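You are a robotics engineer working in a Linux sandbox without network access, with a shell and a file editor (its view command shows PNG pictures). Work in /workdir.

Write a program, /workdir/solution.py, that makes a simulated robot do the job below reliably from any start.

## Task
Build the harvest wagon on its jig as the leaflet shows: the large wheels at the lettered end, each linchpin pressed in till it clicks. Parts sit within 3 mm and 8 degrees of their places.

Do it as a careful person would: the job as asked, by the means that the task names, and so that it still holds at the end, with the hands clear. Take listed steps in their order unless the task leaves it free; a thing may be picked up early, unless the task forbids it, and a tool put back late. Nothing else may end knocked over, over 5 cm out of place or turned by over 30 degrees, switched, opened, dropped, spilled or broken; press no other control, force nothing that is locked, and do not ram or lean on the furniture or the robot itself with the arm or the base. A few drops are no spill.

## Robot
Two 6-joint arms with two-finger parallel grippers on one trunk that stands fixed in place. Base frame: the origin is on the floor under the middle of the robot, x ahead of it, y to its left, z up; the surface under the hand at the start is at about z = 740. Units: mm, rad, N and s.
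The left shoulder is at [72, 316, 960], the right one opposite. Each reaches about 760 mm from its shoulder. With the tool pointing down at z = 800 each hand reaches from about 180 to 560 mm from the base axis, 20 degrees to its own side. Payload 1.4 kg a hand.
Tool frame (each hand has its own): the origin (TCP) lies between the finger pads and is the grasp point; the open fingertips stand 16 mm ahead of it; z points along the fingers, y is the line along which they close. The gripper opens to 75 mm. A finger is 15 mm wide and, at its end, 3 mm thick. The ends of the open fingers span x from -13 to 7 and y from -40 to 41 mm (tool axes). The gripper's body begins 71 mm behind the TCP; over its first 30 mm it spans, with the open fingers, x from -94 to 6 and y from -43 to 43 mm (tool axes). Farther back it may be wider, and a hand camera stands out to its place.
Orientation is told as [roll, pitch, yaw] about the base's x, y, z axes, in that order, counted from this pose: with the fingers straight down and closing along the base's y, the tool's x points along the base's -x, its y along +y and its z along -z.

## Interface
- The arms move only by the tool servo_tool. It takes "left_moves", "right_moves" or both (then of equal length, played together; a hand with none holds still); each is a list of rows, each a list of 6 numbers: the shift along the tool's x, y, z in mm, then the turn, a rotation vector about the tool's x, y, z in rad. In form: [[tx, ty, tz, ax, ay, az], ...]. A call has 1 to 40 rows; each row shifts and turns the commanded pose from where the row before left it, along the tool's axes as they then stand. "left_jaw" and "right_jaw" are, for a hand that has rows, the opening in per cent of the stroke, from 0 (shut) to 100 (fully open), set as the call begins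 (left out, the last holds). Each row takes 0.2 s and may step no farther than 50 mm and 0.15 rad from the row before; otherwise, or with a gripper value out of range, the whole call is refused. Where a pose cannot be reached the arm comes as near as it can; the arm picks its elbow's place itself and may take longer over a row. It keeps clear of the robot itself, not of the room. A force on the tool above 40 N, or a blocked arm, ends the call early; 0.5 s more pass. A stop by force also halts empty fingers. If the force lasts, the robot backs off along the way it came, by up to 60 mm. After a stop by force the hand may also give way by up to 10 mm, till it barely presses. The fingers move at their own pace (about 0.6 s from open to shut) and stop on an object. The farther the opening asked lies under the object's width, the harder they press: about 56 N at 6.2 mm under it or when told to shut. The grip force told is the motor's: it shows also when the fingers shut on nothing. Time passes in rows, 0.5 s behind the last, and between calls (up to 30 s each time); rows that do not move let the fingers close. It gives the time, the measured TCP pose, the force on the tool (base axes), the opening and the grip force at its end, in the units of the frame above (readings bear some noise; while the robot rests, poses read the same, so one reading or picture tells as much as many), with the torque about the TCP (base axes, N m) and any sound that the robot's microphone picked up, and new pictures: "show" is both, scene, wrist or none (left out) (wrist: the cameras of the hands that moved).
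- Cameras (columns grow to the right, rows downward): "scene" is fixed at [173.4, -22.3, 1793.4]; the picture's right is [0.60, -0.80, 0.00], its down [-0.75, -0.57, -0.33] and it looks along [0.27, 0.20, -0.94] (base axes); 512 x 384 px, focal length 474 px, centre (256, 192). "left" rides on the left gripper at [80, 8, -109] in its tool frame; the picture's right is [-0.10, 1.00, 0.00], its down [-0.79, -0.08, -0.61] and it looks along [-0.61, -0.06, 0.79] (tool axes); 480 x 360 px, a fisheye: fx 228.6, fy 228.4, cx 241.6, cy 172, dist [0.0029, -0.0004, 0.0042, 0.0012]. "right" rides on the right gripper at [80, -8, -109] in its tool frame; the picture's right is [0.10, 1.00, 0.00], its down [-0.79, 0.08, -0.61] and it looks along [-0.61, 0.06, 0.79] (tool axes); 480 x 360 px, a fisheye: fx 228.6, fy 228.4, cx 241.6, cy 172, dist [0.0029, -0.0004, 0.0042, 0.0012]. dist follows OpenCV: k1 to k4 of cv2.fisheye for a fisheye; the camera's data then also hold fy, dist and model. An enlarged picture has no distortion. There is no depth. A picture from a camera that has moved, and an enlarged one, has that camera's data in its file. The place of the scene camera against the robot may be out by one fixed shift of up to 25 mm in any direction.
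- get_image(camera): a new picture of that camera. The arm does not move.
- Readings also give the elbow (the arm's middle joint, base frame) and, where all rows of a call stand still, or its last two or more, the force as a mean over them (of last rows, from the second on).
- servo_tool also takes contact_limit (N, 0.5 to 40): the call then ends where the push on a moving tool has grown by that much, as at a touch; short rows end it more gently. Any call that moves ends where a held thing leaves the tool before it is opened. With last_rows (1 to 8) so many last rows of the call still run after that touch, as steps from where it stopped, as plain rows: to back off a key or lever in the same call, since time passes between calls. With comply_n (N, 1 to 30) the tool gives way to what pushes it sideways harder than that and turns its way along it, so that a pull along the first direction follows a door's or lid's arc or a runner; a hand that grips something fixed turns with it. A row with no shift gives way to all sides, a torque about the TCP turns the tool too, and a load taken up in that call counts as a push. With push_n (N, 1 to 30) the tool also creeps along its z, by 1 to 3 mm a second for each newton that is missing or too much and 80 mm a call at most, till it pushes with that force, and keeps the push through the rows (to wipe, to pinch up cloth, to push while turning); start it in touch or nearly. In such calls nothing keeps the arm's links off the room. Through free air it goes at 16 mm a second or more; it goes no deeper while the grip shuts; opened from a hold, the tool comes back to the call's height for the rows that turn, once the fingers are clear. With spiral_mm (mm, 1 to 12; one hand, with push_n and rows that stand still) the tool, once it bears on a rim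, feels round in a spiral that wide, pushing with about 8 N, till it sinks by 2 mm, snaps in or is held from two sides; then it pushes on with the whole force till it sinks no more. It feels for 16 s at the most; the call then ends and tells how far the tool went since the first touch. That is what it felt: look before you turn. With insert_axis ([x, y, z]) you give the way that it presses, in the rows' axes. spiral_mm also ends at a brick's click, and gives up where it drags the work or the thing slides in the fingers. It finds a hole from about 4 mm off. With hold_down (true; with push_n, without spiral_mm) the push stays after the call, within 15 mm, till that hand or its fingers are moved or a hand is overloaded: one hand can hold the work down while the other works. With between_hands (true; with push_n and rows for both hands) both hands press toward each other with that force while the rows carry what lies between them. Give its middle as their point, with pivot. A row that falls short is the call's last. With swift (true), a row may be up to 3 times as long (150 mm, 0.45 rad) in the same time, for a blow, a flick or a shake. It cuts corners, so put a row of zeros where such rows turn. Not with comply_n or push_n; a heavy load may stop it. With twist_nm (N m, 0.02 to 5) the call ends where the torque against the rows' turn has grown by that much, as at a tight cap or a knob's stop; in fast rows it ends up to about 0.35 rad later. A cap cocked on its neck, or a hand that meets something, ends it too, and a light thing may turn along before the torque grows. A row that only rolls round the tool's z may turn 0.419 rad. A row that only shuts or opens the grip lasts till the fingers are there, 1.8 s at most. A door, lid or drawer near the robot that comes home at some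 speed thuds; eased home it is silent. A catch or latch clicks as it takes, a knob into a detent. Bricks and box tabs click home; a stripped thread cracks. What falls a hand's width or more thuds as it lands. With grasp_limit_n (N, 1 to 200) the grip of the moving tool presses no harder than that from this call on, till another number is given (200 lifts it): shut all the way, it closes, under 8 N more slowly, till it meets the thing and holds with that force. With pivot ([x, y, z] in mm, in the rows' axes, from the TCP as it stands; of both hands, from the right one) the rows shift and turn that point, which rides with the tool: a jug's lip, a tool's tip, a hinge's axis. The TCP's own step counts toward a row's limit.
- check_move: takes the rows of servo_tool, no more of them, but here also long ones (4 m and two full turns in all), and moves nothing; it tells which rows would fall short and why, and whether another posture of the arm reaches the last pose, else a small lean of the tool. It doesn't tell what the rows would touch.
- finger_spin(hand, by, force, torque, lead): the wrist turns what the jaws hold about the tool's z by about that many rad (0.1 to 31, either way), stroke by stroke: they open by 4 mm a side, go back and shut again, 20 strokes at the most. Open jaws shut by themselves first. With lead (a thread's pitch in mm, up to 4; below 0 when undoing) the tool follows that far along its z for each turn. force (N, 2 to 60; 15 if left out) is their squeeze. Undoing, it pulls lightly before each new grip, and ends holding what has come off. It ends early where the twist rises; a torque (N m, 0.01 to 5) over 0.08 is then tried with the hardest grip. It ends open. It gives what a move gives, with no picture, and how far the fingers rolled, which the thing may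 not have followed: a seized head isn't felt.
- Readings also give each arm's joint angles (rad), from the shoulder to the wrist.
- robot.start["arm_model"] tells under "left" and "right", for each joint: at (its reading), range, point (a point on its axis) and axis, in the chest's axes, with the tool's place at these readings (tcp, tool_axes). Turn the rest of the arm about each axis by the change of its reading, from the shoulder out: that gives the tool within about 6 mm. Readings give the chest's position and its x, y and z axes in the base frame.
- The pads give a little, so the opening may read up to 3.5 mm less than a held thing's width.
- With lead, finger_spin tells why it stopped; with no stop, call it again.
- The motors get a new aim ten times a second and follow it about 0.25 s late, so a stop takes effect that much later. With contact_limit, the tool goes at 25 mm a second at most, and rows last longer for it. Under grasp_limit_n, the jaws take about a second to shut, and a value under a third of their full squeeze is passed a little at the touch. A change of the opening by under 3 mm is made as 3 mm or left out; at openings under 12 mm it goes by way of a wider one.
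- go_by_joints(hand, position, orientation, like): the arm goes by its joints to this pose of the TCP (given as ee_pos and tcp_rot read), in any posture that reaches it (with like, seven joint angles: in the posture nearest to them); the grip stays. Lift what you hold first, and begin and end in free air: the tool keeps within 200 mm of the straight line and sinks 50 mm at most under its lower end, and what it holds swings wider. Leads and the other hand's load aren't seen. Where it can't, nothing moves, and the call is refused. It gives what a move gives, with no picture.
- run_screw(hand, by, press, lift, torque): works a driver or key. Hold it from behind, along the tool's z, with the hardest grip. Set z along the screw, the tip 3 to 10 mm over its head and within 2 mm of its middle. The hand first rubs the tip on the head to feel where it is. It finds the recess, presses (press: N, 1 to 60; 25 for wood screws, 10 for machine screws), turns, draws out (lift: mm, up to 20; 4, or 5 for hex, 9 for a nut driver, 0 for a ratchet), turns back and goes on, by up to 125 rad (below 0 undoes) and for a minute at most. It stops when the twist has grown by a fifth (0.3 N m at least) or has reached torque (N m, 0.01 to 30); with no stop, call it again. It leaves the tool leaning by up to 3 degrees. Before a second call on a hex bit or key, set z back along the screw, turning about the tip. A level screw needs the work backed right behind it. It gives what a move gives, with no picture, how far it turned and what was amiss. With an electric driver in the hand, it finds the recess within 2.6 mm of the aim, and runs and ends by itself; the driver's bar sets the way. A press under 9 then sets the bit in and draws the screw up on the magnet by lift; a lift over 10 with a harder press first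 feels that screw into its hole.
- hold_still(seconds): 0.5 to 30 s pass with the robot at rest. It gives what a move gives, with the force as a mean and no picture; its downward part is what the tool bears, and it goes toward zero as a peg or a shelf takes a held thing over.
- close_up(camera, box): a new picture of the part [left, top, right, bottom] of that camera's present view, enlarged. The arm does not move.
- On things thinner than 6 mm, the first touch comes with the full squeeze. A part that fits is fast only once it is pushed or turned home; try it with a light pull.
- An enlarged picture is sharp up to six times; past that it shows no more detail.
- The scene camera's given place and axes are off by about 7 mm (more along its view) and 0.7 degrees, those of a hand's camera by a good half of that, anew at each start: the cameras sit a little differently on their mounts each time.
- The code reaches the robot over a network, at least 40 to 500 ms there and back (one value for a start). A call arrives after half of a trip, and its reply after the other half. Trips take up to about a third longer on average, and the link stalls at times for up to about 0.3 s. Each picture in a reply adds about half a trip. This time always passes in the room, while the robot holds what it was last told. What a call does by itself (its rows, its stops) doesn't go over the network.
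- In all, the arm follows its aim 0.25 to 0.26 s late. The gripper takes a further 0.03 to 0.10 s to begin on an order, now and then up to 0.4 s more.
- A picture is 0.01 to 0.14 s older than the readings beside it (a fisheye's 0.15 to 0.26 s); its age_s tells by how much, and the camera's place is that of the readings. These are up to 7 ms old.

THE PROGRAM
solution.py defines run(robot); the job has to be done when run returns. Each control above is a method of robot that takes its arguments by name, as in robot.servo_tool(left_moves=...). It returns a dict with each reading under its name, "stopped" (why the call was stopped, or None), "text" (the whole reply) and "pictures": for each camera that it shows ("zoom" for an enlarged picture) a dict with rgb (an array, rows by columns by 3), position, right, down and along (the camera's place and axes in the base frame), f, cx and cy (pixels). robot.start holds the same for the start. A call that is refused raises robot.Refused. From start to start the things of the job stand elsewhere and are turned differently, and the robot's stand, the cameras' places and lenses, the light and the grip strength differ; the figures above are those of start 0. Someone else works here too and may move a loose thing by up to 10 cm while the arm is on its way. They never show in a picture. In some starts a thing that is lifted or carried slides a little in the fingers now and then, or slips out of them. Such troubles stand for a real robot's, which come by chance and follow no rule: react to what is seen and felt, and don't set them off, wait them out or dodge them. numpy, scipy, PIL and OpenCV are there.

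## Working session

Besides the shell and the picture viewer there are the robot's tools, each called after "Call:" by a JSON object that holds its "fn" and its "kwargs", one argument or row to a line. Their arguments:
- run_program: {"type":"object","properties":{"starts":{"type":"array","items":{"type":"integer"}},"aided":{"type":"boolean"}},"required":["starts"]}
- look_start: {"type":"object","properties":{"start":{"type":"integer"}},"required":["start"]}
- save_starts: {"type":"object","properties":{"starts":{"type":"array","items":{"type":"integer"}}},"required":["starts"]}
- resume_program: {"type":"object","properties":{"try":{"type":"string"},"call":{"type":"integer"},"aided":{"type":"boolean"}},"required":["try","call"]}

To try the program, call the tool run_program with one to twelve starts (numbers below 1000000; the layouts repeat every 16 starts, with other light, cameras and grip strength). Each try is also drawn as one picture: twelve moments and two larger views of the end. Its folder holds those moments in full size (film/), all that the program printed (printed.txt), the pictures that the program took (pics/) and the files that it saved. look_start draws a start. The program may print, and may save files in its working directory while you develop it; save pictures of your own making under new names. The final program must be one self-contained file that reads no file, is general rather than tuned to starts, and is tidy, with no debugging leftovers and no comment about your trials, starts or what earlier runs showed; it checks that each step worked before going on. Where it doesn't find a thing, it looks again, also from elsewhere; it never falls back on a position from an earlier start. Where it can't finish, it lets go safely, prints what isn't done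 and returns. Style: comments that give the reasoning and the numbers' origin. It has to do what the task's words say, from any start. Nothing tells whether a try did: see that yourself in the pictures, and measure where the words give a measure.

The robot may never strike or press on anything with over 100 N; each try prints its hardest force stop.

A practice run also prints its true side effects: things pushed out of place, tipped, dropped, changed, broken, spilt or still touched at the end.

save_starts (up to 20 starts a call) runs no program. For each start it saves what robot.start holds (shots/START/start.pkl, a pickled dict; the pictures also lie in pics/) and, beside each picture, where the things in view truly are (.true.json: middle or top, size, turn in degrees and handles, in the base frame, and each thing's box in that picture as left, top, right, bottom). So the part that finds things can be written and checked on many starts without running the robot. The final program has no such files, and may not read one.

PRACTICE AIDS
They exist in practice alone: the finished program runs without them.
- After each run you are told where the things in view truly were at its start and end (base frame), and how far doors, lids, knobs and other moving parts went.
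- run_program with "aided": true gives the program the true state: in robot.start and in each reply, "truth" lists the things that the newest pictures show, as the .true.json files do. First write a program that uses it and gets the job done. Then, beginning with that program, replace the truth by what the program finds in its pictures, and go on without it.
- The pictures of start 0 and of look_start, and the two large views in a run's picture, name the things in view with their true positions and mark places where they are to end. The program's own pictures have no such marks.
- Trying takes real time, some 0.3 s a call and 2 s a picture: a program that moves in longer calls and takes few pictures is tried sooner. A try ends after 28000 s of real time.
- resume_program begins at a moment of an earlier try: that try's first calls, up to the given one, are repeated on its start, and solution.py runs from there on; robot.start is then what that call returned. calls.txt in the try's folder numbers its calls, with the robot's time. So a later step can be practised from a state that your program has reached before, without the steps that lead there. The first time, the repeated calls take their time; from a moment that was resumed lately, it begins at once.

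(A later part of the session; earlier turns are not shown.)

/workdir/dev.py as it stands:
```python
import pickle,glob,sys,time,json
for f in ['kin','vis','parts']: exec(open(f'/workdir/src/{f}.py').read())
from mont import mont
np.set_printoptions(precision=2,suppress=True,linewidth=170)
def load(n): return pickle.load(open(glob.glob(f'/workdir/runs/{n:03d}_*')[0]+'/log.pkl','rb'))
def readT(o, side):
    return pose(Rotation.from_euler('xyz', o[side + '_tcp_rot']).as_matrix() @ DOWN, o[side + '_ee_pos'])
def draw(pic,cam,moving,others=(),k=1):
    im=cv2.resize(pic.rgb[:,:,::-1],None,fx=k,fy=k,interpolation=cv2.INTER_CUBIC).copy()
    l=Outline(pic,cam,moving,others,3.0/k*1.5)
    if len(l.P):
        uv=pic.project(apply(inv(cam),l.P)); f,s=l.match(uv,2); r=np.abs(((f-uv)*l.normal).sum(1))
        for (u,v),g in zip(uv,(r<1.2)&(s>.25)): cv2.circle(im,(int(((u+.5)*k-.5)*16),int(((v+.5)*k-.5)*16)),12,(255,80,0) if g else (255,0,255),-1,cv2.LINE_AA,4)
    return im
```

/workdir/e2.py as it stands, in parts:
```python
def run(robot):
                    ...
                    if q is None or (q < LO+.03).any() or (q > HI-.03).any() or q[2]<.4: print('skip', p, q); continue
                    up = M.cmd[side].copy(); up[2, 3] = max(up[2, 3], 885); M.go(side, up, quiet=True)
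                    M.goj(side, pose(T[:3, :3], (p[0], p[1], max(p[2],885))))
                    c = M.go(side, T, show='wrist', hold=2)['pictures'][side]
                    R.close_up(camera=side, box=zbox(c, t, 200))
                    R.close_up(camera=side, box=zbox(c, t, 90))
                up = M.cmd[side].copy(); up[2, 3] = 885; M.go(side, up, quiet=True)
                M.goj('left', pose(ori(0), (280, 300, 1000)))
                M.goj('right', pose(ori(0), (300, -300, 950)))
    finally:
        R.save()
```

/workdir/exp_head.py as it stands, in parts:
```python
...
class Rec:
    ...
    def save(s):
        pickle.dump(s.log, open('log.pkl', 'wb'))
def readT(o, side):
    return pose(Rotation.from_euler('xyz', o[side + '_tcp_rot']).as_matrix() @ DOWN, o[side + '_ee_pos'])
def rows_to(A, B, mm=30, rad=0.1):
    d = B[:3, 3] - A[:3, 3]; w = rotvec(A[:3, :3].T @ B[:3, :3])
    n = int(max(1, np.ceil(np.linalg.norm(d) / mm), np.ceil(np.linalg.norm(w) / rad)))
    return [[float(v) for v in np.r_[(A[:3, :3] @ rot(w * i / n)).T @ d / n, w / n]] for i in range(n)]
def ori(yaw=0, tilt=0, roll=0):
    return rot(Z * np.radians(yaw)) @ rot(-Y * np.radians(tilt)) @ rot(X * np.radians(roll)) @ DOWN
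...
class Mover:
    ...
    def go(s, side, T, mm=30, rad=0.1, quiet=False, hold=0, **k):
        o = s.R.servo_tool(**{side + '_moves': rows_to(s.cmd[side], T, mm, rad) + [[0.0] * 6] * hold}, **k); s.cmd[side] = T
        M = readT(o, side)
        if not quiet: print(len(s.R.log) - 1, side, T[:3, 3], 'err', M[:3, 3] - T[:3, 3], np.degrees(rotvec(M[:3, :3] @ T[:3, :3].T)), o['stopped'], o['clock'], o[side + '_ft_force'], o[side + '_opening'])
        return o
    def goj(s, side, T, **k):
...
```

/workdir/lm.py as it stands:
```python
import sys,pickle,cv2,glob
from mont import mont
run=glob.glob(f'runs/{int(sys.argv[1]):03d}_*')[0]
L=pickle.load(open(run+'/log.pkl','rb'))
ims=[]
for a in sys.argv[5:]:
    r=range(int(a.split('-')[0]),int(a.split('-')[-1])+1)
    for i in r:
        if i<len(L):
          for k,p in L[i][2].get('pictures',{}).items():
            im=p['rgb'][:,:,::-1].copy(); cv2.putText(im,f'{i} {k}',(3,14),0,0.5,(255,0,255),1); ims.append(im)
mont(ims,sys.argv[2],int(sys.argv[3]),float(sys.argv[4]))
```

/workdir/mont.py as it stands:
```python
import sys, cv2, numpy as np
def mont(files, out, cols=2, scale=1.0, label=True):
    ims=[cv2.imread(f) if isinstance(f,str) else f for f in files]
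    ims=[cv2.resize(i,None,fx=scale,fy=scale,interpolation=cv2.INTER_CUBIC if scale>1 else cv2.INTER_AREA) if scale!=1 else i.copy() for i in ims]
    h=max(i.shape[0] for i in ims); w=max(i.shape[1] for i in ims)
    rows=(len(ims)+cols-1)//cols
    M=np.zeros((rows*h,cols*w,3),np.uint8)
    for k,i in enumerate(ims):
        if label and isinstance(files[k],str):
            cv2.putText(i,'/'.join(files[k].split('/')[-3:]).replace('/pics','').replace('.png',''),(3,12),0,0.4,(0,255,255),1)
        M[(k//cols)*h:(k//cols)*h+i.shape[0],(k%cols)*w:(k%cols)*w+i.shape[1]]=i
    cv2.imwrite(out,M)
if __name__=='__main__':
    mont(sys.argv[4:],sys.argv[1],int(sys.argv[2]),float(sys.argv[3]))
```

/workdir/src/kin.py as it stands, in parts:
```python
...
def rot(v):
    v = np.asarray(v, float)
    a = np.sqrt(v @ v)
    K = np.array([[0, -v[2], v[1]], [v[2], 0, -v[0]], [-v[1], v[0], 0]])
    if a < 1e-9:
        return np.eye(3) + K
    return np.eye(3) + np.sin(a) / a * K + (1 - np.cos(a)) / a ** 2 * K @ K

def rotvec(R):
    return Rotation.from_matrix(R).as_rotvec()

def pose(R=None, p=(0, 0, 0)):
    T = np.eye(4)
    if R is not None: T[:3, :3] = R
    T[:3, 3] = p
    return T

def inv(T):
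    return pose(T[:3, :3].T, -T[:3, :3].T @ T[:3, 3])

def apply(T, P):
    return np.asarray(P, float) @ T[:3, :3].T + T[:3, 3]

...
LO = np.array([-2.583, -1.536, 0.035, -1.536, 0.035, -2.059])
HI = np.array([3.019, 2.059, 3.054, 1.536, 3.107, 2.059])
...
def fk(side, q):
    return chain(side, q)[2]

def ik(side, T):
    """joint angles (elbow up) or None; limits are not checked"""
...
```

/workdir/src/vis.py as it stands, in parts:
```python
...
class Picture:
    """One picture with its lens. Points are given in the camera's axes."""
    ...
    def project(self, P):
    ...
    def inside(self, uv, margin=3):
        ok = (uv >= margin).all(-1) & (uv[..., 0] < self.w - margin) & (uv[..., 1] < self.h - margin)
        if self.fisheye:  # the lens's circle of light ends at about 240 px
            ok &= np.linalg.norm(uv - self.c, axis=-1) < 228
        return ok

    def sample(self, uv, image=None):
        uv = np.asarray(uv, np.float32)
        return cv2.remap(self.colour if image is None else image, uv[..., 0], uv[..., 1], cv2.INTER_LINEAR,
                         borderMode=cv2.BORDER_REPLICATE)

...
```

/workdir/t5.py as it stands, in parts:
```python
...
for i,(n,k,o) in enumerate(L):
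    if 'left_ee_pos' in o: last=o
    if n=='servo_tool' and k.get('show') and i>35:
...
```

```bash
cd /workdir && cat > e4.py <<'E'
def run(robot):
    R = Rec(robot); M = Mover(R); rng = np.random.default_rng(1)
    def path(side, Ts, **k):
        rows = []; A = M.cmd[side]
        for B in Ts: rows += rows_to(A, B, 49, .149); A = B
        M.cmd[side] = A
        return readT(R.servo_tool(**{side + '_moves': rows}, **k), side)
    try:
        for T in (pose(ori(-60, 10), (400, 150, 900)), pose(ori(-20, 40), (600, 100, 880))):
            M.goj('left', T)
            for name in ('plain', 'dither2', 'dither4', 'small2', 'above', 'above slow', 'feedback'):
                E = []
                for n in range(7):
                    G = pose(T[:3, :3], T[:3, 3] + rng.uniform(-4, 4, 3)); q = ik('left', G); s = np.array([1, 1, 1, 1, 1, 1.])
                    if name == 'plain': m = path('left', [G])
                    if name == 'dither2': m = path('left', [G] + [fk('left', q + s * .02 * (1 - i / 14) * (-1) ** i) for i in range(15)])
                    if name == 'small2': m = path('left', [G] + [fk('left', q + s * .010 * (1 - i / 14) * (-1) ** i) for i in range(15)])
                    if name == 'dither4': m = path('left', [G] + [fk('left', q + s * .014 * (1 - i / 24) * (-1) ** (i // 2)) for i in range(25)])
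                    if name == 'above': m = path('left', [pose(G[:3, :3], G[:3, 3] + Z * z) for z in (10, 10, 5, 0)])
                    if name == 'above slow': m = path('left', [pose(G[:3, :3], G[:3, 3] + Z * z) for z in (10, 10, 9, 8, 7, 6, 5, 4, 3, 2, 1, 0)])
                    if name == 'feedback':
                        C = G.copy(); es = []
                        for k in range(6):
                            m = path('left', [C]); e = G[:3, 3] - m[:3, 3]; es.append(np.linalg.norm(e))
                            C = pose(C[:3, :3], C[:3, 3] + 0.8 * e)
                        print(np.array(es))
                    E.append(np.r_[m[:3, 3] - G[:3, 3], rotvec(m[:3, :3] @ G[:3, :3].T) * 1e3])
                print(name, 'mean', np.mean(E, 0), 'sd', np.std(E, 0))
        M.goj('left', pose(ori(-90), (300, 60, 900)))
        B = pose(rot(X * H) @ ori(90), (300, -60, 900)); print(ik('right', B))
        M.goj('right', pose(ori(0), (300, -200, 950)))
        M.goj('right', pose(B[:3, :3], (300, -150, 900)))
        M.goj('right', B)
        print(R.check_move(right_moves=[[0, 0, 5, 0, 0, 0]] * 30)['text'])
        R.get_image(camera='right'); R.get_image(camera='left'); R.get_image(camera='scene')
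        M.goj('right', pose(B[:3, :3], (300, -200, 950)))
    except Exception as e:
        print(e)
    try:
        M.goj('left', pose(ori(0), (330, 260, 900))); M.go('left', pose(ori(0), (330, 260, 800)), left_jaw=0)
        for z in range(775, 700, -2):
            o = M.go('left', pose(ori(0), (330, 260, z)), quiet=True)
            m = readT(o, 'left')
            print(z, m[:3, 3], ((ik('left', M.cmd['left']) - ik('left', m)) * 1e3).round(), o['left_ft_force'], o['left_wrist_torque'], o['stopped'])
            if o['stopped'] or o['left_ft_force'][2] > 30: break
    finally:
        R.save()
E
cat src/kin.py exp_head.py e4.py > solution.py; python - <<'E'
exec(open('/workdir/src/kin.py').read()); exec(open('/workdir/exp_head.py').read())
print(ik('left',pose(ori(-90),(300,60,900))), ik('right',pose(rot(X*H)@ori(90),(300,-60,900))), ik('right',pose(rot(X*H)@ori(90),(300,-150,900))), rot(X*H)@ori(90), LO,HI)
E
```

```text
[ 0.87  0.42  1.64  1.09  1.57 -0.7 ] [ 0.3   0.48  2.76 -1.67  0.3  -0.  ] [-0.07  0.69  2.17  1.85  0.07 -3.14] [[-0. -1.  0.]
 [-0.  0.  1.]
 [-1.  0. -0.]] [-2.58 -1.54  0.04 -1.54  0.04 -2.06] [3.02 2.06 3.05 1.54 3.11 2.06]
```

```bash
cd /workdir && python - <<'E'
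s=open('e4.py').read()
s=s.replace("M.goj('left', pose(ori(-90), (300, 60, 900)))","M.goj('left', pose(ori(-60, 45), (330, 30, 900)))")
s=s.replace("B = pose(rot(X * H) @ ori(90), (300, -60, 900))","B = pose(ori(60, 45), (330, 30, 900)) @ pose(None, (0, 0, -90))")
s=s.replace("(300, -150, 900)","B[:3, 3] - 40 * Y").replace("M.goj('right', pose(B[:3, :3], (300, -200, 950)))","M.goj('right', pose(ori(0), (300, -300, 950)))")
open('e4.py','w').write(s)
exec(open('/workdir/src/kin.py').read()); exec(open('/workdir/exp_head.py').read())
print(ik('left',pose(ori(-60,45),(330,30,900))), ik('right',pose(ori(60, 45), (330, 30, 900)) @ pose(None, (0, 0, -90))))
E
cat src/kin.py exp_head.py e4.py > solution.py
```

```text
[ 0.71  0.03  2.29  0.07  1.34 -0.24] [ 0.8  -0.15  2.18  0.34  1.4  -0.18]
```

Call:
{"fn": "run_program", "kwargs": {
  "starts": [6]
}}

```text
start 6: the program ran to its end; ended at 380 s after 210 calls; force stops 0; side effects: none; picture: runs/008_start6/film.png
truly, at the start (base frame, mm): large wheel middle [331.0, 103.0, 775.0], turned -174.0 degrees; small wheel middle [441.0, 114.0, 769.0], turned 6.0 degrees; stake side middle [383.0, 169.0, 769.0], turned -84.0 degrees; large wheel middle [324.0, -194.0, 775.0], turned -178.0 degrees; small wheel middle [434.0, -190.0, 769.0], turned 2.0 degrees; stake side middle [384.0, -252.0, 769.0], turned -88.0 degrees; wagon pumpkin middle [591.0, -276.0, 766.0], turned -6.0 degrees; linchpin middle [230.0, 120.0, 745.0], turned 28.0 degrees; linchpin middle [231.0, 79.0, 745.0], turned 137.0 degrees; linchpin middle [216.0, -92.0, 745.0], turned 137.0 degrees; linchpin middle [246.0, -161.0, 745.0], turned 35.0 degrees; linchpin block middle [270.0, -30.0, 748.0], turned -90.0 degrees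; wagon bed middle [457.0, -30.0, 805.0], turned -90.0 degrees; wheel rack middle [383.0, -222.0, 748.0], turned -88.0 degrees; wheel rack middle [386.0, 139.0, 748.0], turned -84.0 degrees
truly, at the end (base frame, mm): large wheel middle [331.0, 103.0, 775.0], turned -174.0 degrees; small wheel middle [441.0, 114.0, 769.0], turned 6.0 degrees; stake side middle [383.0, 169.0, 769.0], turned -84.0 degrees; large wheel middle [324.0, -194.0, 775.0], turned -178.0 degrees; small wheel middle [434.0, -190.0, 769.0], turned 2.0 degrees; stake side middle [384.0, -252.0, 769.0], turned -88.0 degrees; wagon pumpkin middle [591.0, -276.0, 766.0], turned -6.0 degrees; linchpin middle [230.0, 120.0, 745.0], turned 28.0 degrees; linchpin middle [231.0, 79.0, 745.0], turned 137.0 degrees; linchpin middle [216.0, -92.0, 745.0], turned 137.0 degrees; linchpin middle [246.0, -161.0, 745.0], turned 35.0 degrees; wheel rack middle [386.0, 139.0, 748.0], turned -84.0 degrees; wheel rack middle [383.0, -222.0, 748.0], turned -88.0 degrees; linchpin block middle [270.0, -30.0, 748.0], turned -90.0 degrees; wagon bed middle [457.0, -30.0, 805.0], turned -90.0 degrees; brown kit box inner wall middle [380.0, -518.0, 741.0], turned to 0.0 degrees (shut 90.0, open 0.0)
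truly, parts that move: brown kit box inner wall turns from 90 (shut) to 0 (open) degrees: 0 at the start, 0 to 0 on the way, 0 at the end
  3.] [-1.4, -0.6, 1.8] [0.01, 0.07, -0.04] None
767 [334.4 260.9 767.9] [ 4. -7. 19. -9. -0.  4.] [-1.3, -0.4, 0.7] [0.02, 0.09, 0.02] None
765 [335.  261.1 766.1] [ 5. -6. 18. -7. -1.  5.] [0.9, -1.1, 2.7] [0.03, 0.12, 0.02] None
763 [335.1 260.6 764.1] [ 4. -6. 19. -8. -1.  4.] [0.4, -0.4, 1.2] [0.02, 0.05, -0.02] None
761 [334.6 261.  761.4] [ 5. -8. 18. -7. -0.  5.] [-4.4, 0.8, 2.6] [0.0, 0.14, 0.01] None
759 [334.3 260.6 760. ] [ 3. -6. 17. -8. -0.  3.] [-0.9, -0.7, 1.1] [0.01, 0.04, 0.0] None
757 [335.  260.6 757.7] [ 3. -7. 18. -6. -1.  4.] [-0.1, -0.3, 1.7] [0.03, 0.04, 0.02] None
755 [334.5 261.1 755.8] [ 5. -5. 15. -5. -1.  7.] [0.9, -0.6, 1.4] [-0.05, 0.08, 0.0] None
753 [334.4 261.2 755.8] [  5.   1.  16. -12.  -1.   5.] [-0.8, 0.4, 3.0] [-0.02, -0.01, 0.01] None
751 [334.4 261.2 755.7] [  5.   7.  17. -19.  -1.   5.] [-1.2, 0.1, 5.8] [0.04, 0.01, 0.0] None
749 [334.5 261.4 755.9] [  6.  14.  18. -27.  -1.   6.] [-2.0, -0.6, 7.9] [0.04, -0.03, 0.03] None
747 [334.5 261.3 755.9] [  5.  20.  19. -34.  -1.   5.] [-1.6, 0.2, 9.1] [0.04, -0.05, 0.01] None
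745 [334.5 261.3 755.9] [  5.  26.  20. -42.  -1.   5.] [-4.2, -0.5, 9.9] [0.0, -0.1, 0.04] None
743 [334.4 260.9 755.4] [  4.  31.  20. -47.  -1.   4.] [-3.7, 0.8, 12.1] [0.01, -0.05, 0.03] None
741 [334.3 260.7 755.3] [  3.  38.  21. -53.  -1.   5.] [-3.3, 0.4, 14.6] [0.05, 0.03, -0.01] None
739 [334.4 261.  755.4] [  5.  44.  22. -61.  -1.   5.] [-3.7, 0.4, 14.8] [0.01, -0.12, 0.03] None
737 [334.4 261.2 755.3] [  5.  49.  24. -70.  -0.   5.] [-4.0, 0.1, 16.2] [0.02, -0.12, 0.02] None
735 [334.4 260.9 755.3] [  4.  55.  25. -77.  -0.   4.] [-4.7, 0.5, 18.0] [0.0, -0.11, 0.03] None
733 [334.3 260.9 755.2] [  4.  62.  25. -84.  -0.   4.] [-4.7, -0.5, 19.4] [0.01, -0.15, 0.03] None
731 [334.4 260.9 755.2] [  4.  68.  26. -91.  -0.   6.] [-6.1, 0.7, 20.9] [0.02, -0.14, 0.02] None
729 [334.6 260.7 755.2] [   3.   66.   39. -112.   -1.    5.] [-4.2, 0.5, 23.0] [-0.01, -0.15, 0.07] None
727 [334.5 260.7 755.1] [   3.   73.   38. -118.   -1.    5.] [-3.4, 1.0, 24.3] [-0.01, -0.13, 0.05] None
725 [334.6 260.8 755.1] [   4.   78.   41. -128.   -1.    4.] [-3.4, 0.7, 26.3] [0.04, -0.14, 0.01] None
723 [334.6 260.9 755.1] [   4.   85.   41. -135.   -1.    4.] [-3.2, 0.1, 27.3] [0.02, -0.1, 0.04] None
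721 [334.7 260.9 755. ] [   4.   87.   47. -148.   -0.    4.] [-3.7, 0.4, 29.8] [0.07, -0.16, 0.0] None
719 [334.6 260.8 754.9] [   4.   92.   49. -157.   -0.    4.] [-3.7, 1.2, 30.1] [0.04, -0.13, 0.02] None
```

```bash
cd /workdir && cat runs/008_start6/printed.txt
```

```text
plain mean [-0.07  1.72  0.    7.06 -2.58  1.49] sd [1.09 0.59 1.22 2.4  4.15 1.51]
dither2 mean [-1.09  0.69 -0.37  1.38  2.1  -1.28] sd [0.22 0.44 0.77 0.74 1.99 1.71]
dither4 mean [-0.34  0.86 -0.43  0.82  1.93 -2.45] sd [0.4  0.34 0.67 1.08 1.76 1.65]
small2 mean [-0.3   1.14 -0.31  0.31  3.1  -3.1 ] sd [0.29 0.26 0.46 0.77 1.36 1.57]
above mean [-0.73  0.72  1.86  1.25  3.48 -3.93] sd [0.87 1.   1.36 1.58 3.63 1.5 ]
above slow mean [-1.55  2.24  0.61  1.94  4.85 -2.94] sd [0.54 0.73 1.17 1.69 3.08 1.35]
[4.   2.97 0.91 0.92 0.88 0.34]
[2.55 3.53 1.4  1.54 1.34 1.5 ]
[3.55 2.08 1.36 1.5  0.71 0.64]
[5.81 2.13 2.11 2.02 0.94 1.36]
[4.62 1.7  1.22 1.4  0.74 0.49]
[5.41 1.63 1.85 1.72 0.59 0.59]
[5.23 0.95 1.28 1.31 0.92 1.09]
feedback mean [-0.03  0.24  0.22  1.23  3.79 -3.7 ] sd [0.39 0.32 0.74 1.06 1.95 0.92]
plain mean [-2.55  1.79 -2.43  1.36  1.16 -9.34] sd [0.98 0.62 2.18 1.91 3.93 2.15]
dither2 mean [-1.43  2.64 -1.15  1.66  1.66 -3.68] sd [0.63 0.63 1.07 1.2  2.3  0.71]
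dither4 mean [-1.71  2.55 -1.82  1.85  1.89 -2.3 ] sd [0.45 0.54 0.77 1.18 3.01 1.9 ]
small2 mean [-0.65  1.67 -0.67  2.97 -0.5  -5.03] sd [0.62 0.53 1.53 1.46 3.22 1.63]
above mean [-0.29  1.97  3.29  3.49 -6.02 -3.14] sd [0.75 1.48 2.6  1.69 4.56 2.56]
above slow mean [ 1.39  1.    2.94  3.51 -3.74 -5.22] sd [0.95 0.55 1.74 1.73 3.86 1.37]
[2.93 1.85 2.24 2.72 0.7  0.88]
[3.28 1.2  3.36 3.25 3.   0.29]
[4.93 2.48 1.65 1.18 0.91 0.79]
[4.02 2.52 3.26 2.97 2.88 0.94]
[2.73 1.51 4.45 3.39 2.55 1.29]
[6.77 2.94 3.15 2.14 2.04 0.95]
[6.33 2.16 0.97 0.93 1.14 2.2 ]
feedback mean [ 0.3   0.08  0.64  4.8   0.65 -6.22] sd [0.48 0.24 0.78 1.6  2.42 2.89]
[ 0.8  -0.15  2.18  0.34  1.4  -0.18]
right hand would fall short: row 20, 21, 22, 23, 24, 25, 26, 27, 28, 29, 30 (row 20: the arm would meet the other arm; short by 5.0 mm and 0.0 rad; no clear posture reaches the last pose from here; it does with the tool turned by [0.087, 0.157, 0.192] rad about the base axes)
181 left [330. 260. 800.] err [ 4.5 -0.1  2.4] [-0.   -0.4  -0.29] None 356.0 [0.5, -0.6, 2.4] 0.0
775 [334.  259.7 776.2] [  0.  -6.  18. -10.  -0.   3.] [-1.9, -0.2, 2.9] [0.0, 0.1, 0.0] None
773 [334.6 260.  774.3] [ 1. -5. 17. -7. -1.  3.] [-0.5, 0.6, 1.9] [0.0, 0.07, 0.03] None
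771 [334.3 260.2 772. ] [ 2. -7. 19. -9. -0.  4.] [-0.2, 0.0, 0.4] [-0.03, 0.04, 0.0] None
769 [334.3 259.9 770.4] [ 1. -4. 16. -7. -1.  3.] [-1.4, -0.6, 1.8] [0.01, 0.07, -0.04] None
767 [334.4 260.9 767.9] [ 4. -7. 19. -9. -0.  4.] [-1.3, -0.4, 0.7] [0.02, 0.09, 0.02] None
765 [335.  261.1 766.1] [ 5. -6. 18. -7. -1.  5.] [0.9, -1.1, 2.7] [0.03, 0.12, 0.02] None
763 [335.1 260.6 764.1] [ 4. -6. 19. -8. -1.  4.] [0.4, -0.4, 1.2] [0.02, 0.05, -0.02] None
761 [334.6 261.  761.4] [ 5. -8. 18. -7. -0.  5.] [-4.4, 0.8, 2.6] [0.0, 0.14, 0.01] None
759 [334.3 260.6 760. ] [ 3. -6. 17. -8. -0.  3.] [-0.9, -0.7, 1.1] [0.01, 0.04, 0.0] None
757 [335.  260.6 757.7] [ 3. -7. 18. -6. -1.  4.] [-0.1, -0.3, 1.7] [0.03, 0.04, 0.02] None
755 [334.5 261.1 755.8] [ 5. -5. 15. -5. -1.  7.] [0.9, -0.6, 1.4] [-0.05, 0.08, 0.0] None
753 [334.4 261.2 755.8] [  5.   1.  16. -12.  -1.   5.] [-0.8, 0.4, 3.0] [-0.02, -0.01, 0.01] None
751 [334.4 261.2 755.7] [  5.   7.  17. -19.  -1.   5.] [-1.2, 0.1, 5.8] [0.04, 0.01, 0.0] None
749 [334.5 261.4 755.9] [  6.  14.  18. -27.  -1.   6.] [-2.0, -0.6, 7.9] [0.04, -0.03, 0.03] None
747 [334.5 261.3 755.9] [  5.  20.  19. -34.  -1.   5.] [-1.6, 0.2, 9.1] [0.04, -0.05, 0.01] None
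745 [334.5 261.3 755.9] [  5.  26.  20. -42.  -1.   5.] [-4.2, -0.5, 9.9] [0.0, -0.1, 0.04] None
743 [334.4 260.9 755.4] [  4.  31.  20. -47.  -1.   4.] [-3.7, 0.8, 12.1] [0.01, -0.05, 0.03] None
741 [334.3 260.7 755.3] [  3.  38.  21. -53.  -1.   5.] [-3.3, 0.4, 14.6] [0.05, 0.03, -0.01] None
739 [334.4 261.  755.4] [  5.  44.  22. -61.  -1.   5.] [-3.7, 0.4, 14.8] [0.01, -0.12, 0.03] None
737 [334.4 261.2 755.3] [  5.  49.  24. -70.  -0.   5.] [-4.0, 0.1, 16.2] [0.02, -0.12, 0.02] None
735 [334.4 260.9 755.3] [  4.  55.  25. -77.  -0.   4.] [-4.7, 0.5, 18.0] [0.0, -0.11, 0.03] None
733 [334.3 260.9 755.2] [  4.  62.  25. -84.  -0.   4.] [-4.7, -0.5, 19.4] [0.01, -0.15, 0.03] None
731 [334.4 260.9 755.2] [  4.  68.  26. -91.  -0.   6.] [-6.1, 0.7, 20.9] [0.02, -0.14, 0.02] None
729 [334.6 260.7 755.2] [   3.   66.   39. -112.   -1.    5.] [-4.2, 0.5, 23.0] [-0.01, -0.15, 0.07] None
727 [334.5 260.7 755.1] [   3.   73.   38. -118.   -1.    5.] [-3.4, 1.0, 24.3] [-0.01, -0.13, 0.05] None
725 [334.6 260.8 755.1] [   4.   78.   41. -128.   -1.    4.] [-3.4, 0.7, 26.3] [0.04, -0.14, 0.01] None
723 [334.6 260.9 755.1] [   4.   85.   41. -135.   -1.    4.] [-3.2, 0.1, 27.3] [0.02, -0.1, 0.04] None
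721 [334.7 260.9 755. ] [   4.   87.   47. -148.   -0.    4.] [-3.7, 0.4, 29.8] [0.07, -0.16, 0.0] None
719 [334.6 260.8 754.9] [   4.   92.   49. -157.   -0.    4.] [-3.7, 1.2, 30.1] [0.04, -0.13, 0.02] None
```

```bash
cd /workdir
python t4.py 2>&1 | cut -c1-220 | head -50; python - <<'E'
import sys; sys.path.insert(0,'/workdir')
from dev import *
L=load(5)
for j in (13,14,15,16): 
    p=list(L[j][2]['pictures'].values())[0]; print(L[j][1].get('box'),{k:v for k,v in p.items() if k!='rgb'})
E
```

```text
13 0.97 0.88 947 fish-zoom [ 0.09  1.94 -1.46] [0.32 0.14 0.13] mount [  80.68    9.59 -109.87] [0.25 0.38 0.33]
19 0.96 0.9 1246 fish-zoom [ 0.16  0.28 -0.78] [-0.04 -0.04  0.05] mount [  81.12    8.63 -110.35] [0.33 0.31 0.24]
25 0.85 0.82 699 fish-zoom [-0.93  0.37 -1.58] [-0.03  0.35  0.04] mount [  80.37    9.34 -110.02] [0.1  0.26 0.29]
31 0.97 0.88 741 fish-zoom [ 0.67 -1.27 -1.  ] [-0.44 -0.07  0.01] mount [  81.08    7.08 -110.32] [0.56 0.43 0.4 ]
37 0.93 0.83 737 fish-zoom [-0.03 -1.81 -1.46] [-0.75  0.03  0.01] mount [  80.67    7.16 -110.54] [0.42 0.25 0.36]
43 0.95 0.84 893 fish-zoom [-0.62 -0.2  -2.05] [-0.35  0.42 -0.01] mount [  80.91    8.33 -110.57] [0.39 0.31 0.27]
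49 0.98 0.93 760 fish-zoom [-0.81 -0.23 -0.66] [-0.14  0.28 -0.03] mount [  79.91    9.3  -109.97] [0.1  0.21 0.22]
57 0.95 0.74 37 fish-zoom [-0.09  6.81  1.1 ] [ 1.46 -0.05  1.1 ] mount [  80.48    9.5  -110.26] [4.25 7.85 5.78]
62 0.93 0.89 96 fish-zoom [ 1.15 -3.46 -1.74] [-1.   -0.3  -0.48] mount [  81.23    6.93 -110.37] [3.86 1.4  3.52]
67 0.79 0.9 42 fish-zoom [ 1.34 -2.06 -2.7 ] [-0.33 -0.12 -0.22] mount [  81.34    7.58 -110.26] [6.15 3.11 8.26]
72 0.89 0.9 17 fish-zoom [ 0.07 -0.63  1.09] [-0.2  -0.15 -0.23] mount [  80.69    9.23 -110.1 ] [8.78 9.37 6.44]
77 0.95 0.93 97 fish-zoom [ 0.46  2.25 -1.37] [0.2  0.07 0.68] mount [  79.41    9.35 -110.05] [0.96 1.37 1.55]
90 0.97 0.88 820 fish-zoom [-1.61 -0.68  0.96] [-0.14  0.45  0.28] mount [  80.23   -7.74 -109.8 ] [0.31 0.41 0.42]
96 0.92 0.85 890 fish-zoom [ 0.6  -0.22 -1.07] [-0.25 -0.16 -0.15] mount [  79.95   -7.72 -109.3 ] [0.39 0.39 0.28]
102 0.94 0.87 598 fish-zoom [ 0.05 -0.74 -0.25] [-0.21 -0.06  0.19] mount [  80.05   -7.57 -109.47] [0.1  0.25 0.43]
108 0.96 0.87 449 fish-zoom [ 3.25  0.39 -0.67] [ 0.   -0.76 -0.21] mount [  79.85   -7.6  -109.64] [0.93 0.37 0.47]
114 0.94 0.88 794 fish-zoom [ 2.23 -1.62 -1.85] [-0.65 -0.88  0.12] mount [  79.68   -7.61 -109.66] [0.4  0.29 0.31]
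120 0.89 0.82 407 fish-zoom [ 3.09  2.72 -1.13] [ 0.55 -0.83  0.11] mount [  79.73   -7.91 -109.34] [0.49 0.51 0.5 ]
left off rms [1.24 1.29 2.06 0.22 0.52 0.33] off [ 0.32 -0.6   1.34 -2.77 -0.29 -0.02] grav [0. 0. 0. 0. 0. 0.] [0. 0. 0.]
left off+grav rms [1.19 1.39 1.61 0.23 0.46 0.33] off [ 0.34 -2.08  0.46 -2.65 -0.3   0.02] grav [ 0.    2.13  4.55 -8.08  7.65  0.  ] [0. 0. 0.]
left off+grav+mount rms [1.02 1.11 1.63 0.24 0.33 0.31] off [ 0.39 -2.28  0.63 -2.58 -0.52  0.06] grav [ 0.    2.32  3.27 -4.43  2.94  0.  ] [ 2.1  -0.42  1.31]
[[-0.54  0.45 -1.65 -0.44 -0.4   0.35]
 [-1.15  1.53 -1.34 -0.43 -0.19  0.24]
 [-0.41 -1.04 -2.42 -0.09 -0.12  0.16]
 [-0.93 -1.3   0.41  0.03 -0.23 -0.05]
 [-1.29 -0.97  0.2   0.33 -0.37  0.5 ]
 [ 0.02 -0.17  0.57  0.09 -0.03 -0.39]
 [-0.51 -1.7  -2.15  0.2  -0.04  0.28]
 [ 2.49  0.45  3.03  0.31  0.74 -0.42]
 [ 0.05 -0.15 -0.95 -0.11  0.34  0.29]
 [ 0.89  1.6   1.86  0.07 -0.27 -0.46]
 [-1.22  0.82  0.6  -0.27 -0.18 -0.19]
 [-0.03  1.47  1.53 -0.03  0.41  0.08]]
right off rms [2.9  1.72 0.39 0.28 0.2  0.13] off [-0.28  1.63 -2.08  3.77  2.13 -2.23] grav [0. 0. 0. 0. 0. 0.] [0. 0. 0.]
right off+grav rms [2.76 1.67 0.56 0.31 0.12 0.12] off [-0.27  1.85 -1.55  3.7   2.12 -2.22] grav [ 0.   -0.26 -2.46  8.71  1.82 -0.  ] [0. 0. 0.]
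right off+grav+mount rms [1.06 0.8  0.42 0.08 0.11 0.09] off [ 0.11  2.2  -1.63  3.38  2.26 -1.69] grav [ 0.   -0.21 -2.88  4.71  0.17 -0.  ] [ 1.2  -4.37 -3.03]
[[ 0.74  0.81  0.68 -0.06  0.01 -0.05]
 [ 0.63 -0.54  0.47  0.06 -0.01 -0.16]
 [-0.89 -1.   -0.46 -0.05 -0.04  0.08]
 [-0.5   0.82  0.25 -0.18 -0.13  0.02]
 [-0.52  1.04 -0.38  0.05  0.22  0.12]
 [ 2.21 -0.46  0.05 -0.04  0.12 -0.08]]
None {'position': array([318.4,  70.6, 982.9]), 'right': array([0.1 , 0.99, 0.  ]), 'down': array([ 0.78, -0.08,  0.62]), 'along': array([ 0.62, -0.06, -0.79]), 'f': 228.6, 'cx': 241.6, 'cy': 172.0, 'fy': 228.4, 'dist': array([ 0., -0.,  0.,  0.]), 'model': 'fisheye', 'age_s': 0.235}
[41, 44, 281, 284] {'position': array([318.4,  70.6, 982.9]), 'right': array([0.1 , 0.99, 0.  ]), 'down': array([ 0.78, -0.08,  0.62]), 'along': array([ 0.62, -0.06, -0.79]), 'f': 290.0, 'cx': 415.8, 'cy': 260.7, 'age_s': 0.225}
[166, 47, 256, 137] {'position': array([318.4,  70.6, 982.9]), 'right': array([0.1 , 0.99, 0.  ]), 'down': array([ 0.78, -0.08,  0.62]), 'along': array([ 0.62, -0.06, -0.79]), 'f': 998.3, 'cx': 396.4, 'cy': 634.2, 'age_s': 0.239}
[182, 134, 272, 224] {'position': array([318.4,  70.6, 982.9]), 'right': array([0.1 , 0.99, 0.  ]), 'down': array([ 0.78, -0.08,  0.62]), 'along': array([ 0.62, -0.06, -0.79]), 'f': 1173.2, 'cx': 319.3, 'cy': 201.7, 'age_s': 0.242}
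```

```bash
cd /workdir && cat > t10.py <<'E'
from dev import *
ims=[]
for n in range(16):
    s=pickle.load(open(f'shots/{n}/start.pkl','rb')); p=Picture(s['pictures']['scene'])
    xs=np.arange(950,130,-2.5); ys=np.arange(700,-450,-2.5)
    P=np.stack([*np.meshgrid(xs,ys,indexing='ij'),np.full((len(xs),len(ys)),740.)],-1)
    uv=p.project(apply(inv(p.told),P.reshape(-1,3))).reshape(len(xs),len(ys),2)
    im=(p.sample(uv)*p.inside(uv,0)[...,None]).astype(np.uint8)[:,:,::-1].copy(); cv2.putText(im,str(n),(3,16),0,.6,(255,0,255),2); ims.append(im)
    print(n,s['left_ee_pos'],s['right_ee_pos'],s['chest position'],s['left_tcp_rot'],s['right_tcp_rot'])
mont(ims,'v/a.png',4,1)
E
python t10.py
```

```text
0 [191.8, 525.4, 1006.8] [395.1, -297.9, 884.2] [0.1, 0.0, 960.2] [0.011, 0.007, 0.002] [0.007, 0.011, 0.007]
1 [272.9, 350.5, 1006.9] [312.8, -367.3, 1003.9] [0.0, -0.1, 959.8] [-0.007, -0.004, -0.007] [-0.019, 0.002, -0.007]
2 [273.2, 285.4, 1006.8] [399.3, -302.8, 883.7] [-0.1, -0.0, 960.0] [0.005, 0.003, -0.002] [-0.007, -0.006, 0.0]
3 [169.7, 533.3, 1008.4] [398.2, -300.5, 883.4] [-0.0, -0.1, 959.8] [0.01, 0.004, 0.002] [0.003, 0.002, 0.0]
4 [272.0, 347.1, 1006.9] [397.9, -298.0, 883.7] [0.0, -0.0, 959.9] [0.005, 0.002, -0.005] [0.007, 0.0, 0.007]
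5 [256.3, 299.9, 1006.8] [307.6, -380.2, 1004.6] [-0.0, 0.0, 960.0] [-0.003, 0.0, 0.0] [-0.004, 0.004, -0.003]
6 [268.3, 57.3, 1007.3] [283.4, -176.3, 1027.8] [-0.0, -0.2, 960.0] [0.0, -0.009, -0.005] [0.011, -0.004, 0.0]
7 [225.3, 324.8, 1006.9] [398.9, -301.4, 883.0] [0.3, -0.1, 959.9] [0.007, 0.0, -0.006] [0.0, -0.002, 0.0]
8 [156.5, 540.2, 1007.1] [398.0, -298.0, 883.9] [0.0, 0.1, 959.9] [0.018, 0.014, 0.004] [0.007, 0.0, 0.007]
9 [234.8, 493.1, 1006.7] [285.8, -427.2, 1005.2] [0.2, -0.0, 960.1] [0.009, -0.014, 0.002] [-0.012, 0.0, -0.002]
10 [288.9, 270.3, 1007.1] [270.7, -31.7, 1007.1] [-0.1, -0.0, 960.1] [0.007, -0.002, 0.0] [0.007, 0.004, 0.002]
11 [312.7, 241.4, 1007.1] [399.2, -297.9, 883.7] [-0.3, -0.1, 960.0] [-0.007, -0.003, 0.001] [0.007, -0.005, 0.007]
12 [306.0, 130.6, 1007.9] [259.5, -87.1, 1007.0] [-0.1, 0.0, 959.9] [-0.014, 0.001, -0.002] [0.0, -0.003, 0.001]
13 [325.6, 223.7, 1007.4] [288.1, -419.0, 1003.8] [-0.0, -0.2, 960.1] [-0.007, -0.004, 0.0] [-0.014, 0.009, -0.002]
14 [196.1, 523.8, 1006.7] [303.0, -387.2, 1004.7] [0.0, 0.3, 960.2] [0.023, 0.005, 0.005] [-0.012, 0.012, -0.002]
15 [316.4, 433.4, 1007.7] [398.8, -297.6, 883.4] [0.3, -0.3, 960.0] [0.009, 0.002, 0.005] [0.021, -0.003, -0.002]
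```

View /workdir/v/a.png

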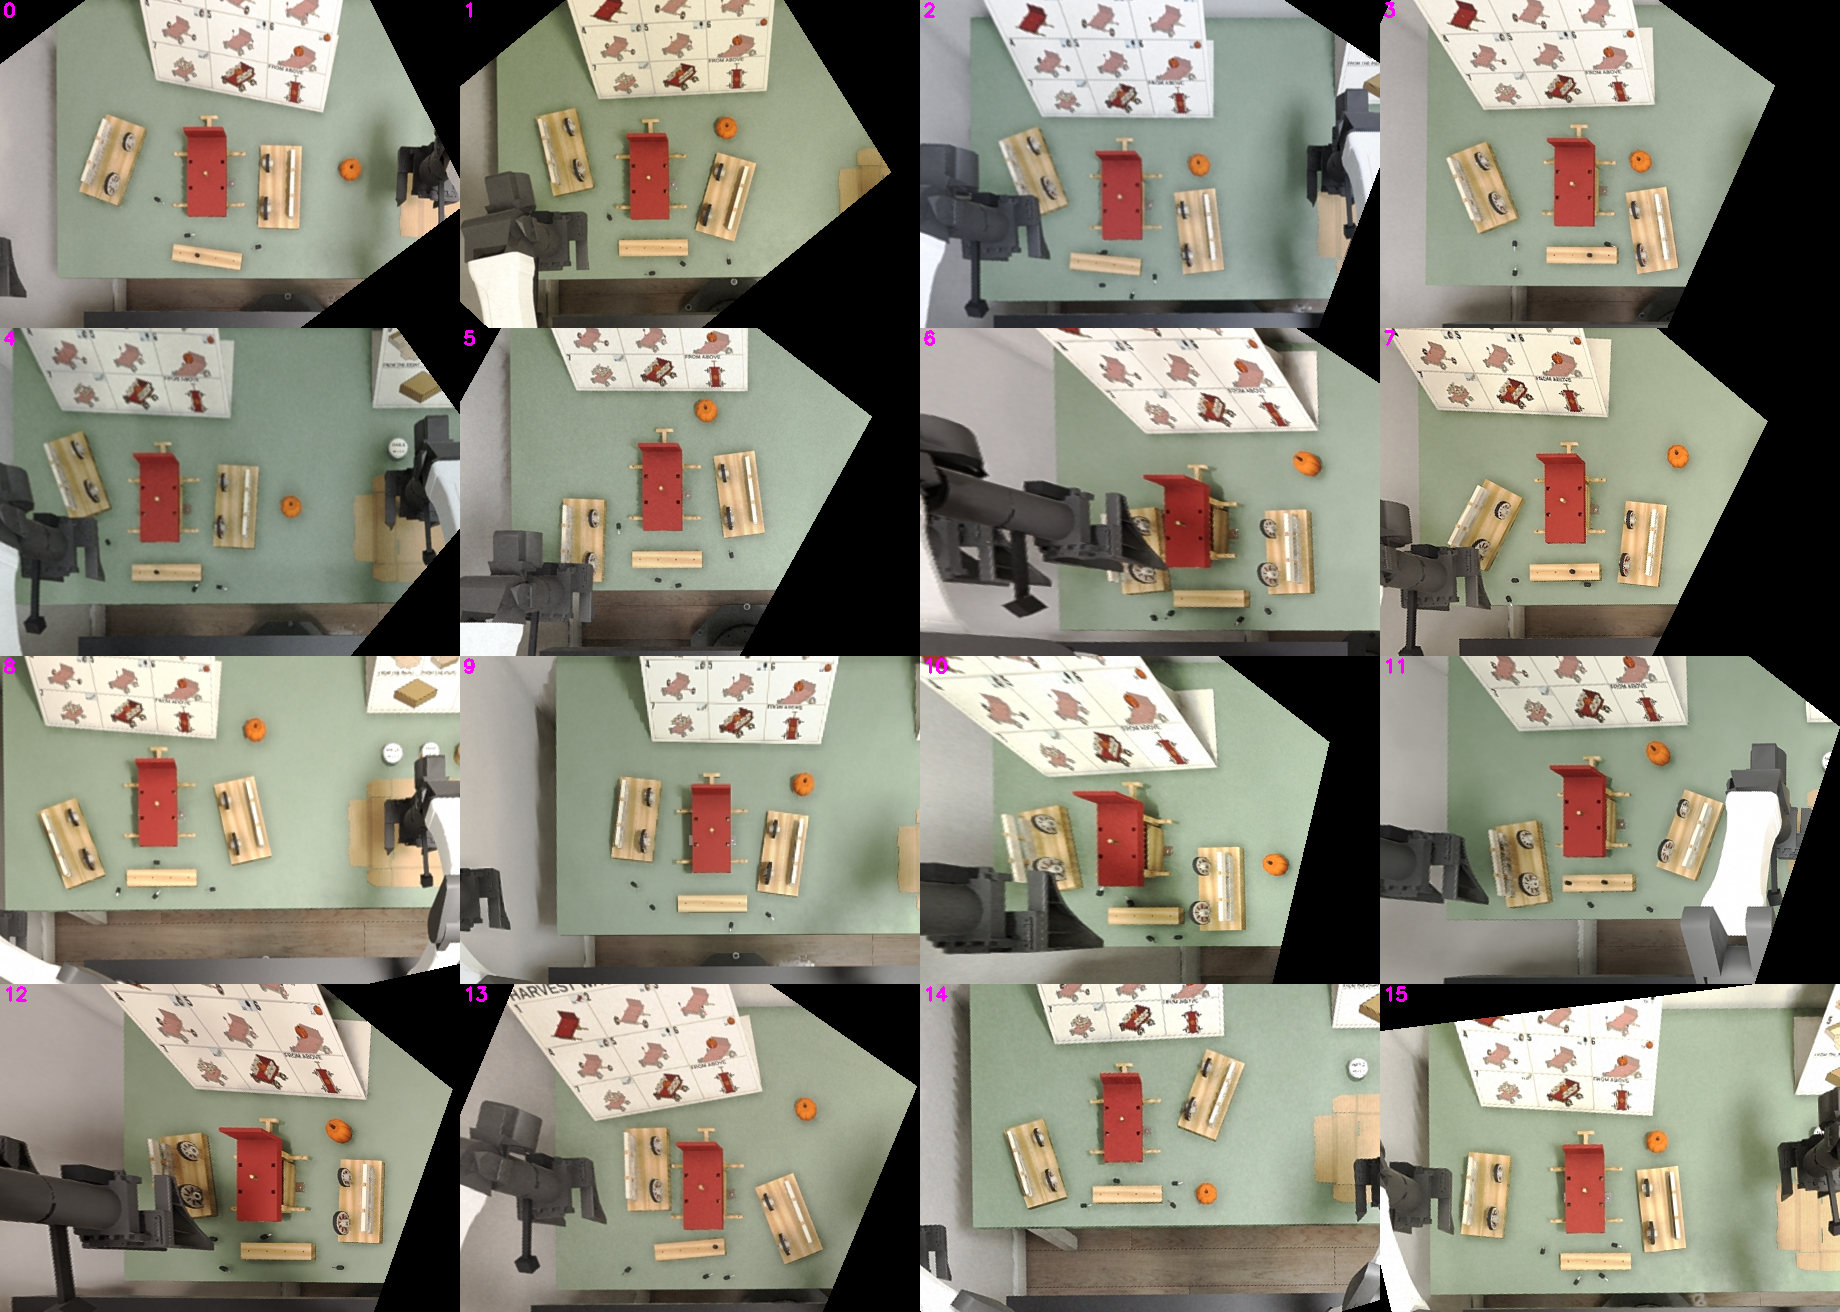

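```bash
cd /workdir && df -h . | tail -1 && ls runs/008_start6/pics runs/006_start6/pics | head -14 && head -c 600 runs/008_start6/calls.txt && python lm.py 8 v/a.png 3 0.9 170-180 && ls runs/002_start0/pics/*.png | wc -l
```

```text
/dev/vda        252G  1.8G   80G   3% /
runs/006_start6/pics:
000_left.json
000_left.png
000_right.json
000_right.png
000_scene.json
000_scene.png
005_left.json
005_left.png
006_zoom.json
006_zoom.png
007_right.json
007_right.png
008_zoom.json
1 4.2 s servo_tool
2 5.0 s servo_tool
3 5.9 s servo_tool
4 6.7 s servo_tool
5 7.5 s servo_tool
6 8.4 s servo_tool
7 9.2 s servo_tool
8 10.0 s servo_tool
9 13.8 s servo_tool
10 17.7 s servo_tool
11 21.5 s servo_tool
12 25.3 s servo_tool
13 29.2 s servo_tool
14 33.0 s servo_tool
15 36.8 s servo_tool
16 42.7 s servo_tool
17 48.5 s servo_tool
18 54.3 s servo_tool
19 60.1 s servo_tool
20 66.0 s servo_tool
21 71.8 s servo_tool
22 77.7 s servo_tool
23 81.5 s servo_tool
24 85.4 s servo_tool
25 89.2 s servo_tool
26 93.0 s servo_tool
27 96.9 s servo_tool
28 100.7 s servo_tool
29 104.6 s servo_tool
30 1013
```

```bash
cd /workdir && ls runs/002_start0/pics/ | tr '\n' ' '; python - <<'E'
import cv2
from mont import mont
import glob
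mont(sorted(glob.glob('runs/002_start0/pics/*zoom.png'))[:10],'v/b.png',4,0.8)
E
```

```text
000_left.json 000_left.png 000_right.json 000_right.png 000_scene.json 000_scene.png 001_zoom.json 001_zoom.png 002_zoom.json 002_zoom.png 003_zoom.json 003_zoom.png 004_zoom.json 004_zoom.png 005_zoom.json 005_zoom.png 006_zoom.json 006_zoom.png 007_zoom.json 007_zoom.png 008_zoom.json 008_zoom.png 009_zoom.json 009_zoom.png 010_zoom.json 010_zoom.png 
```

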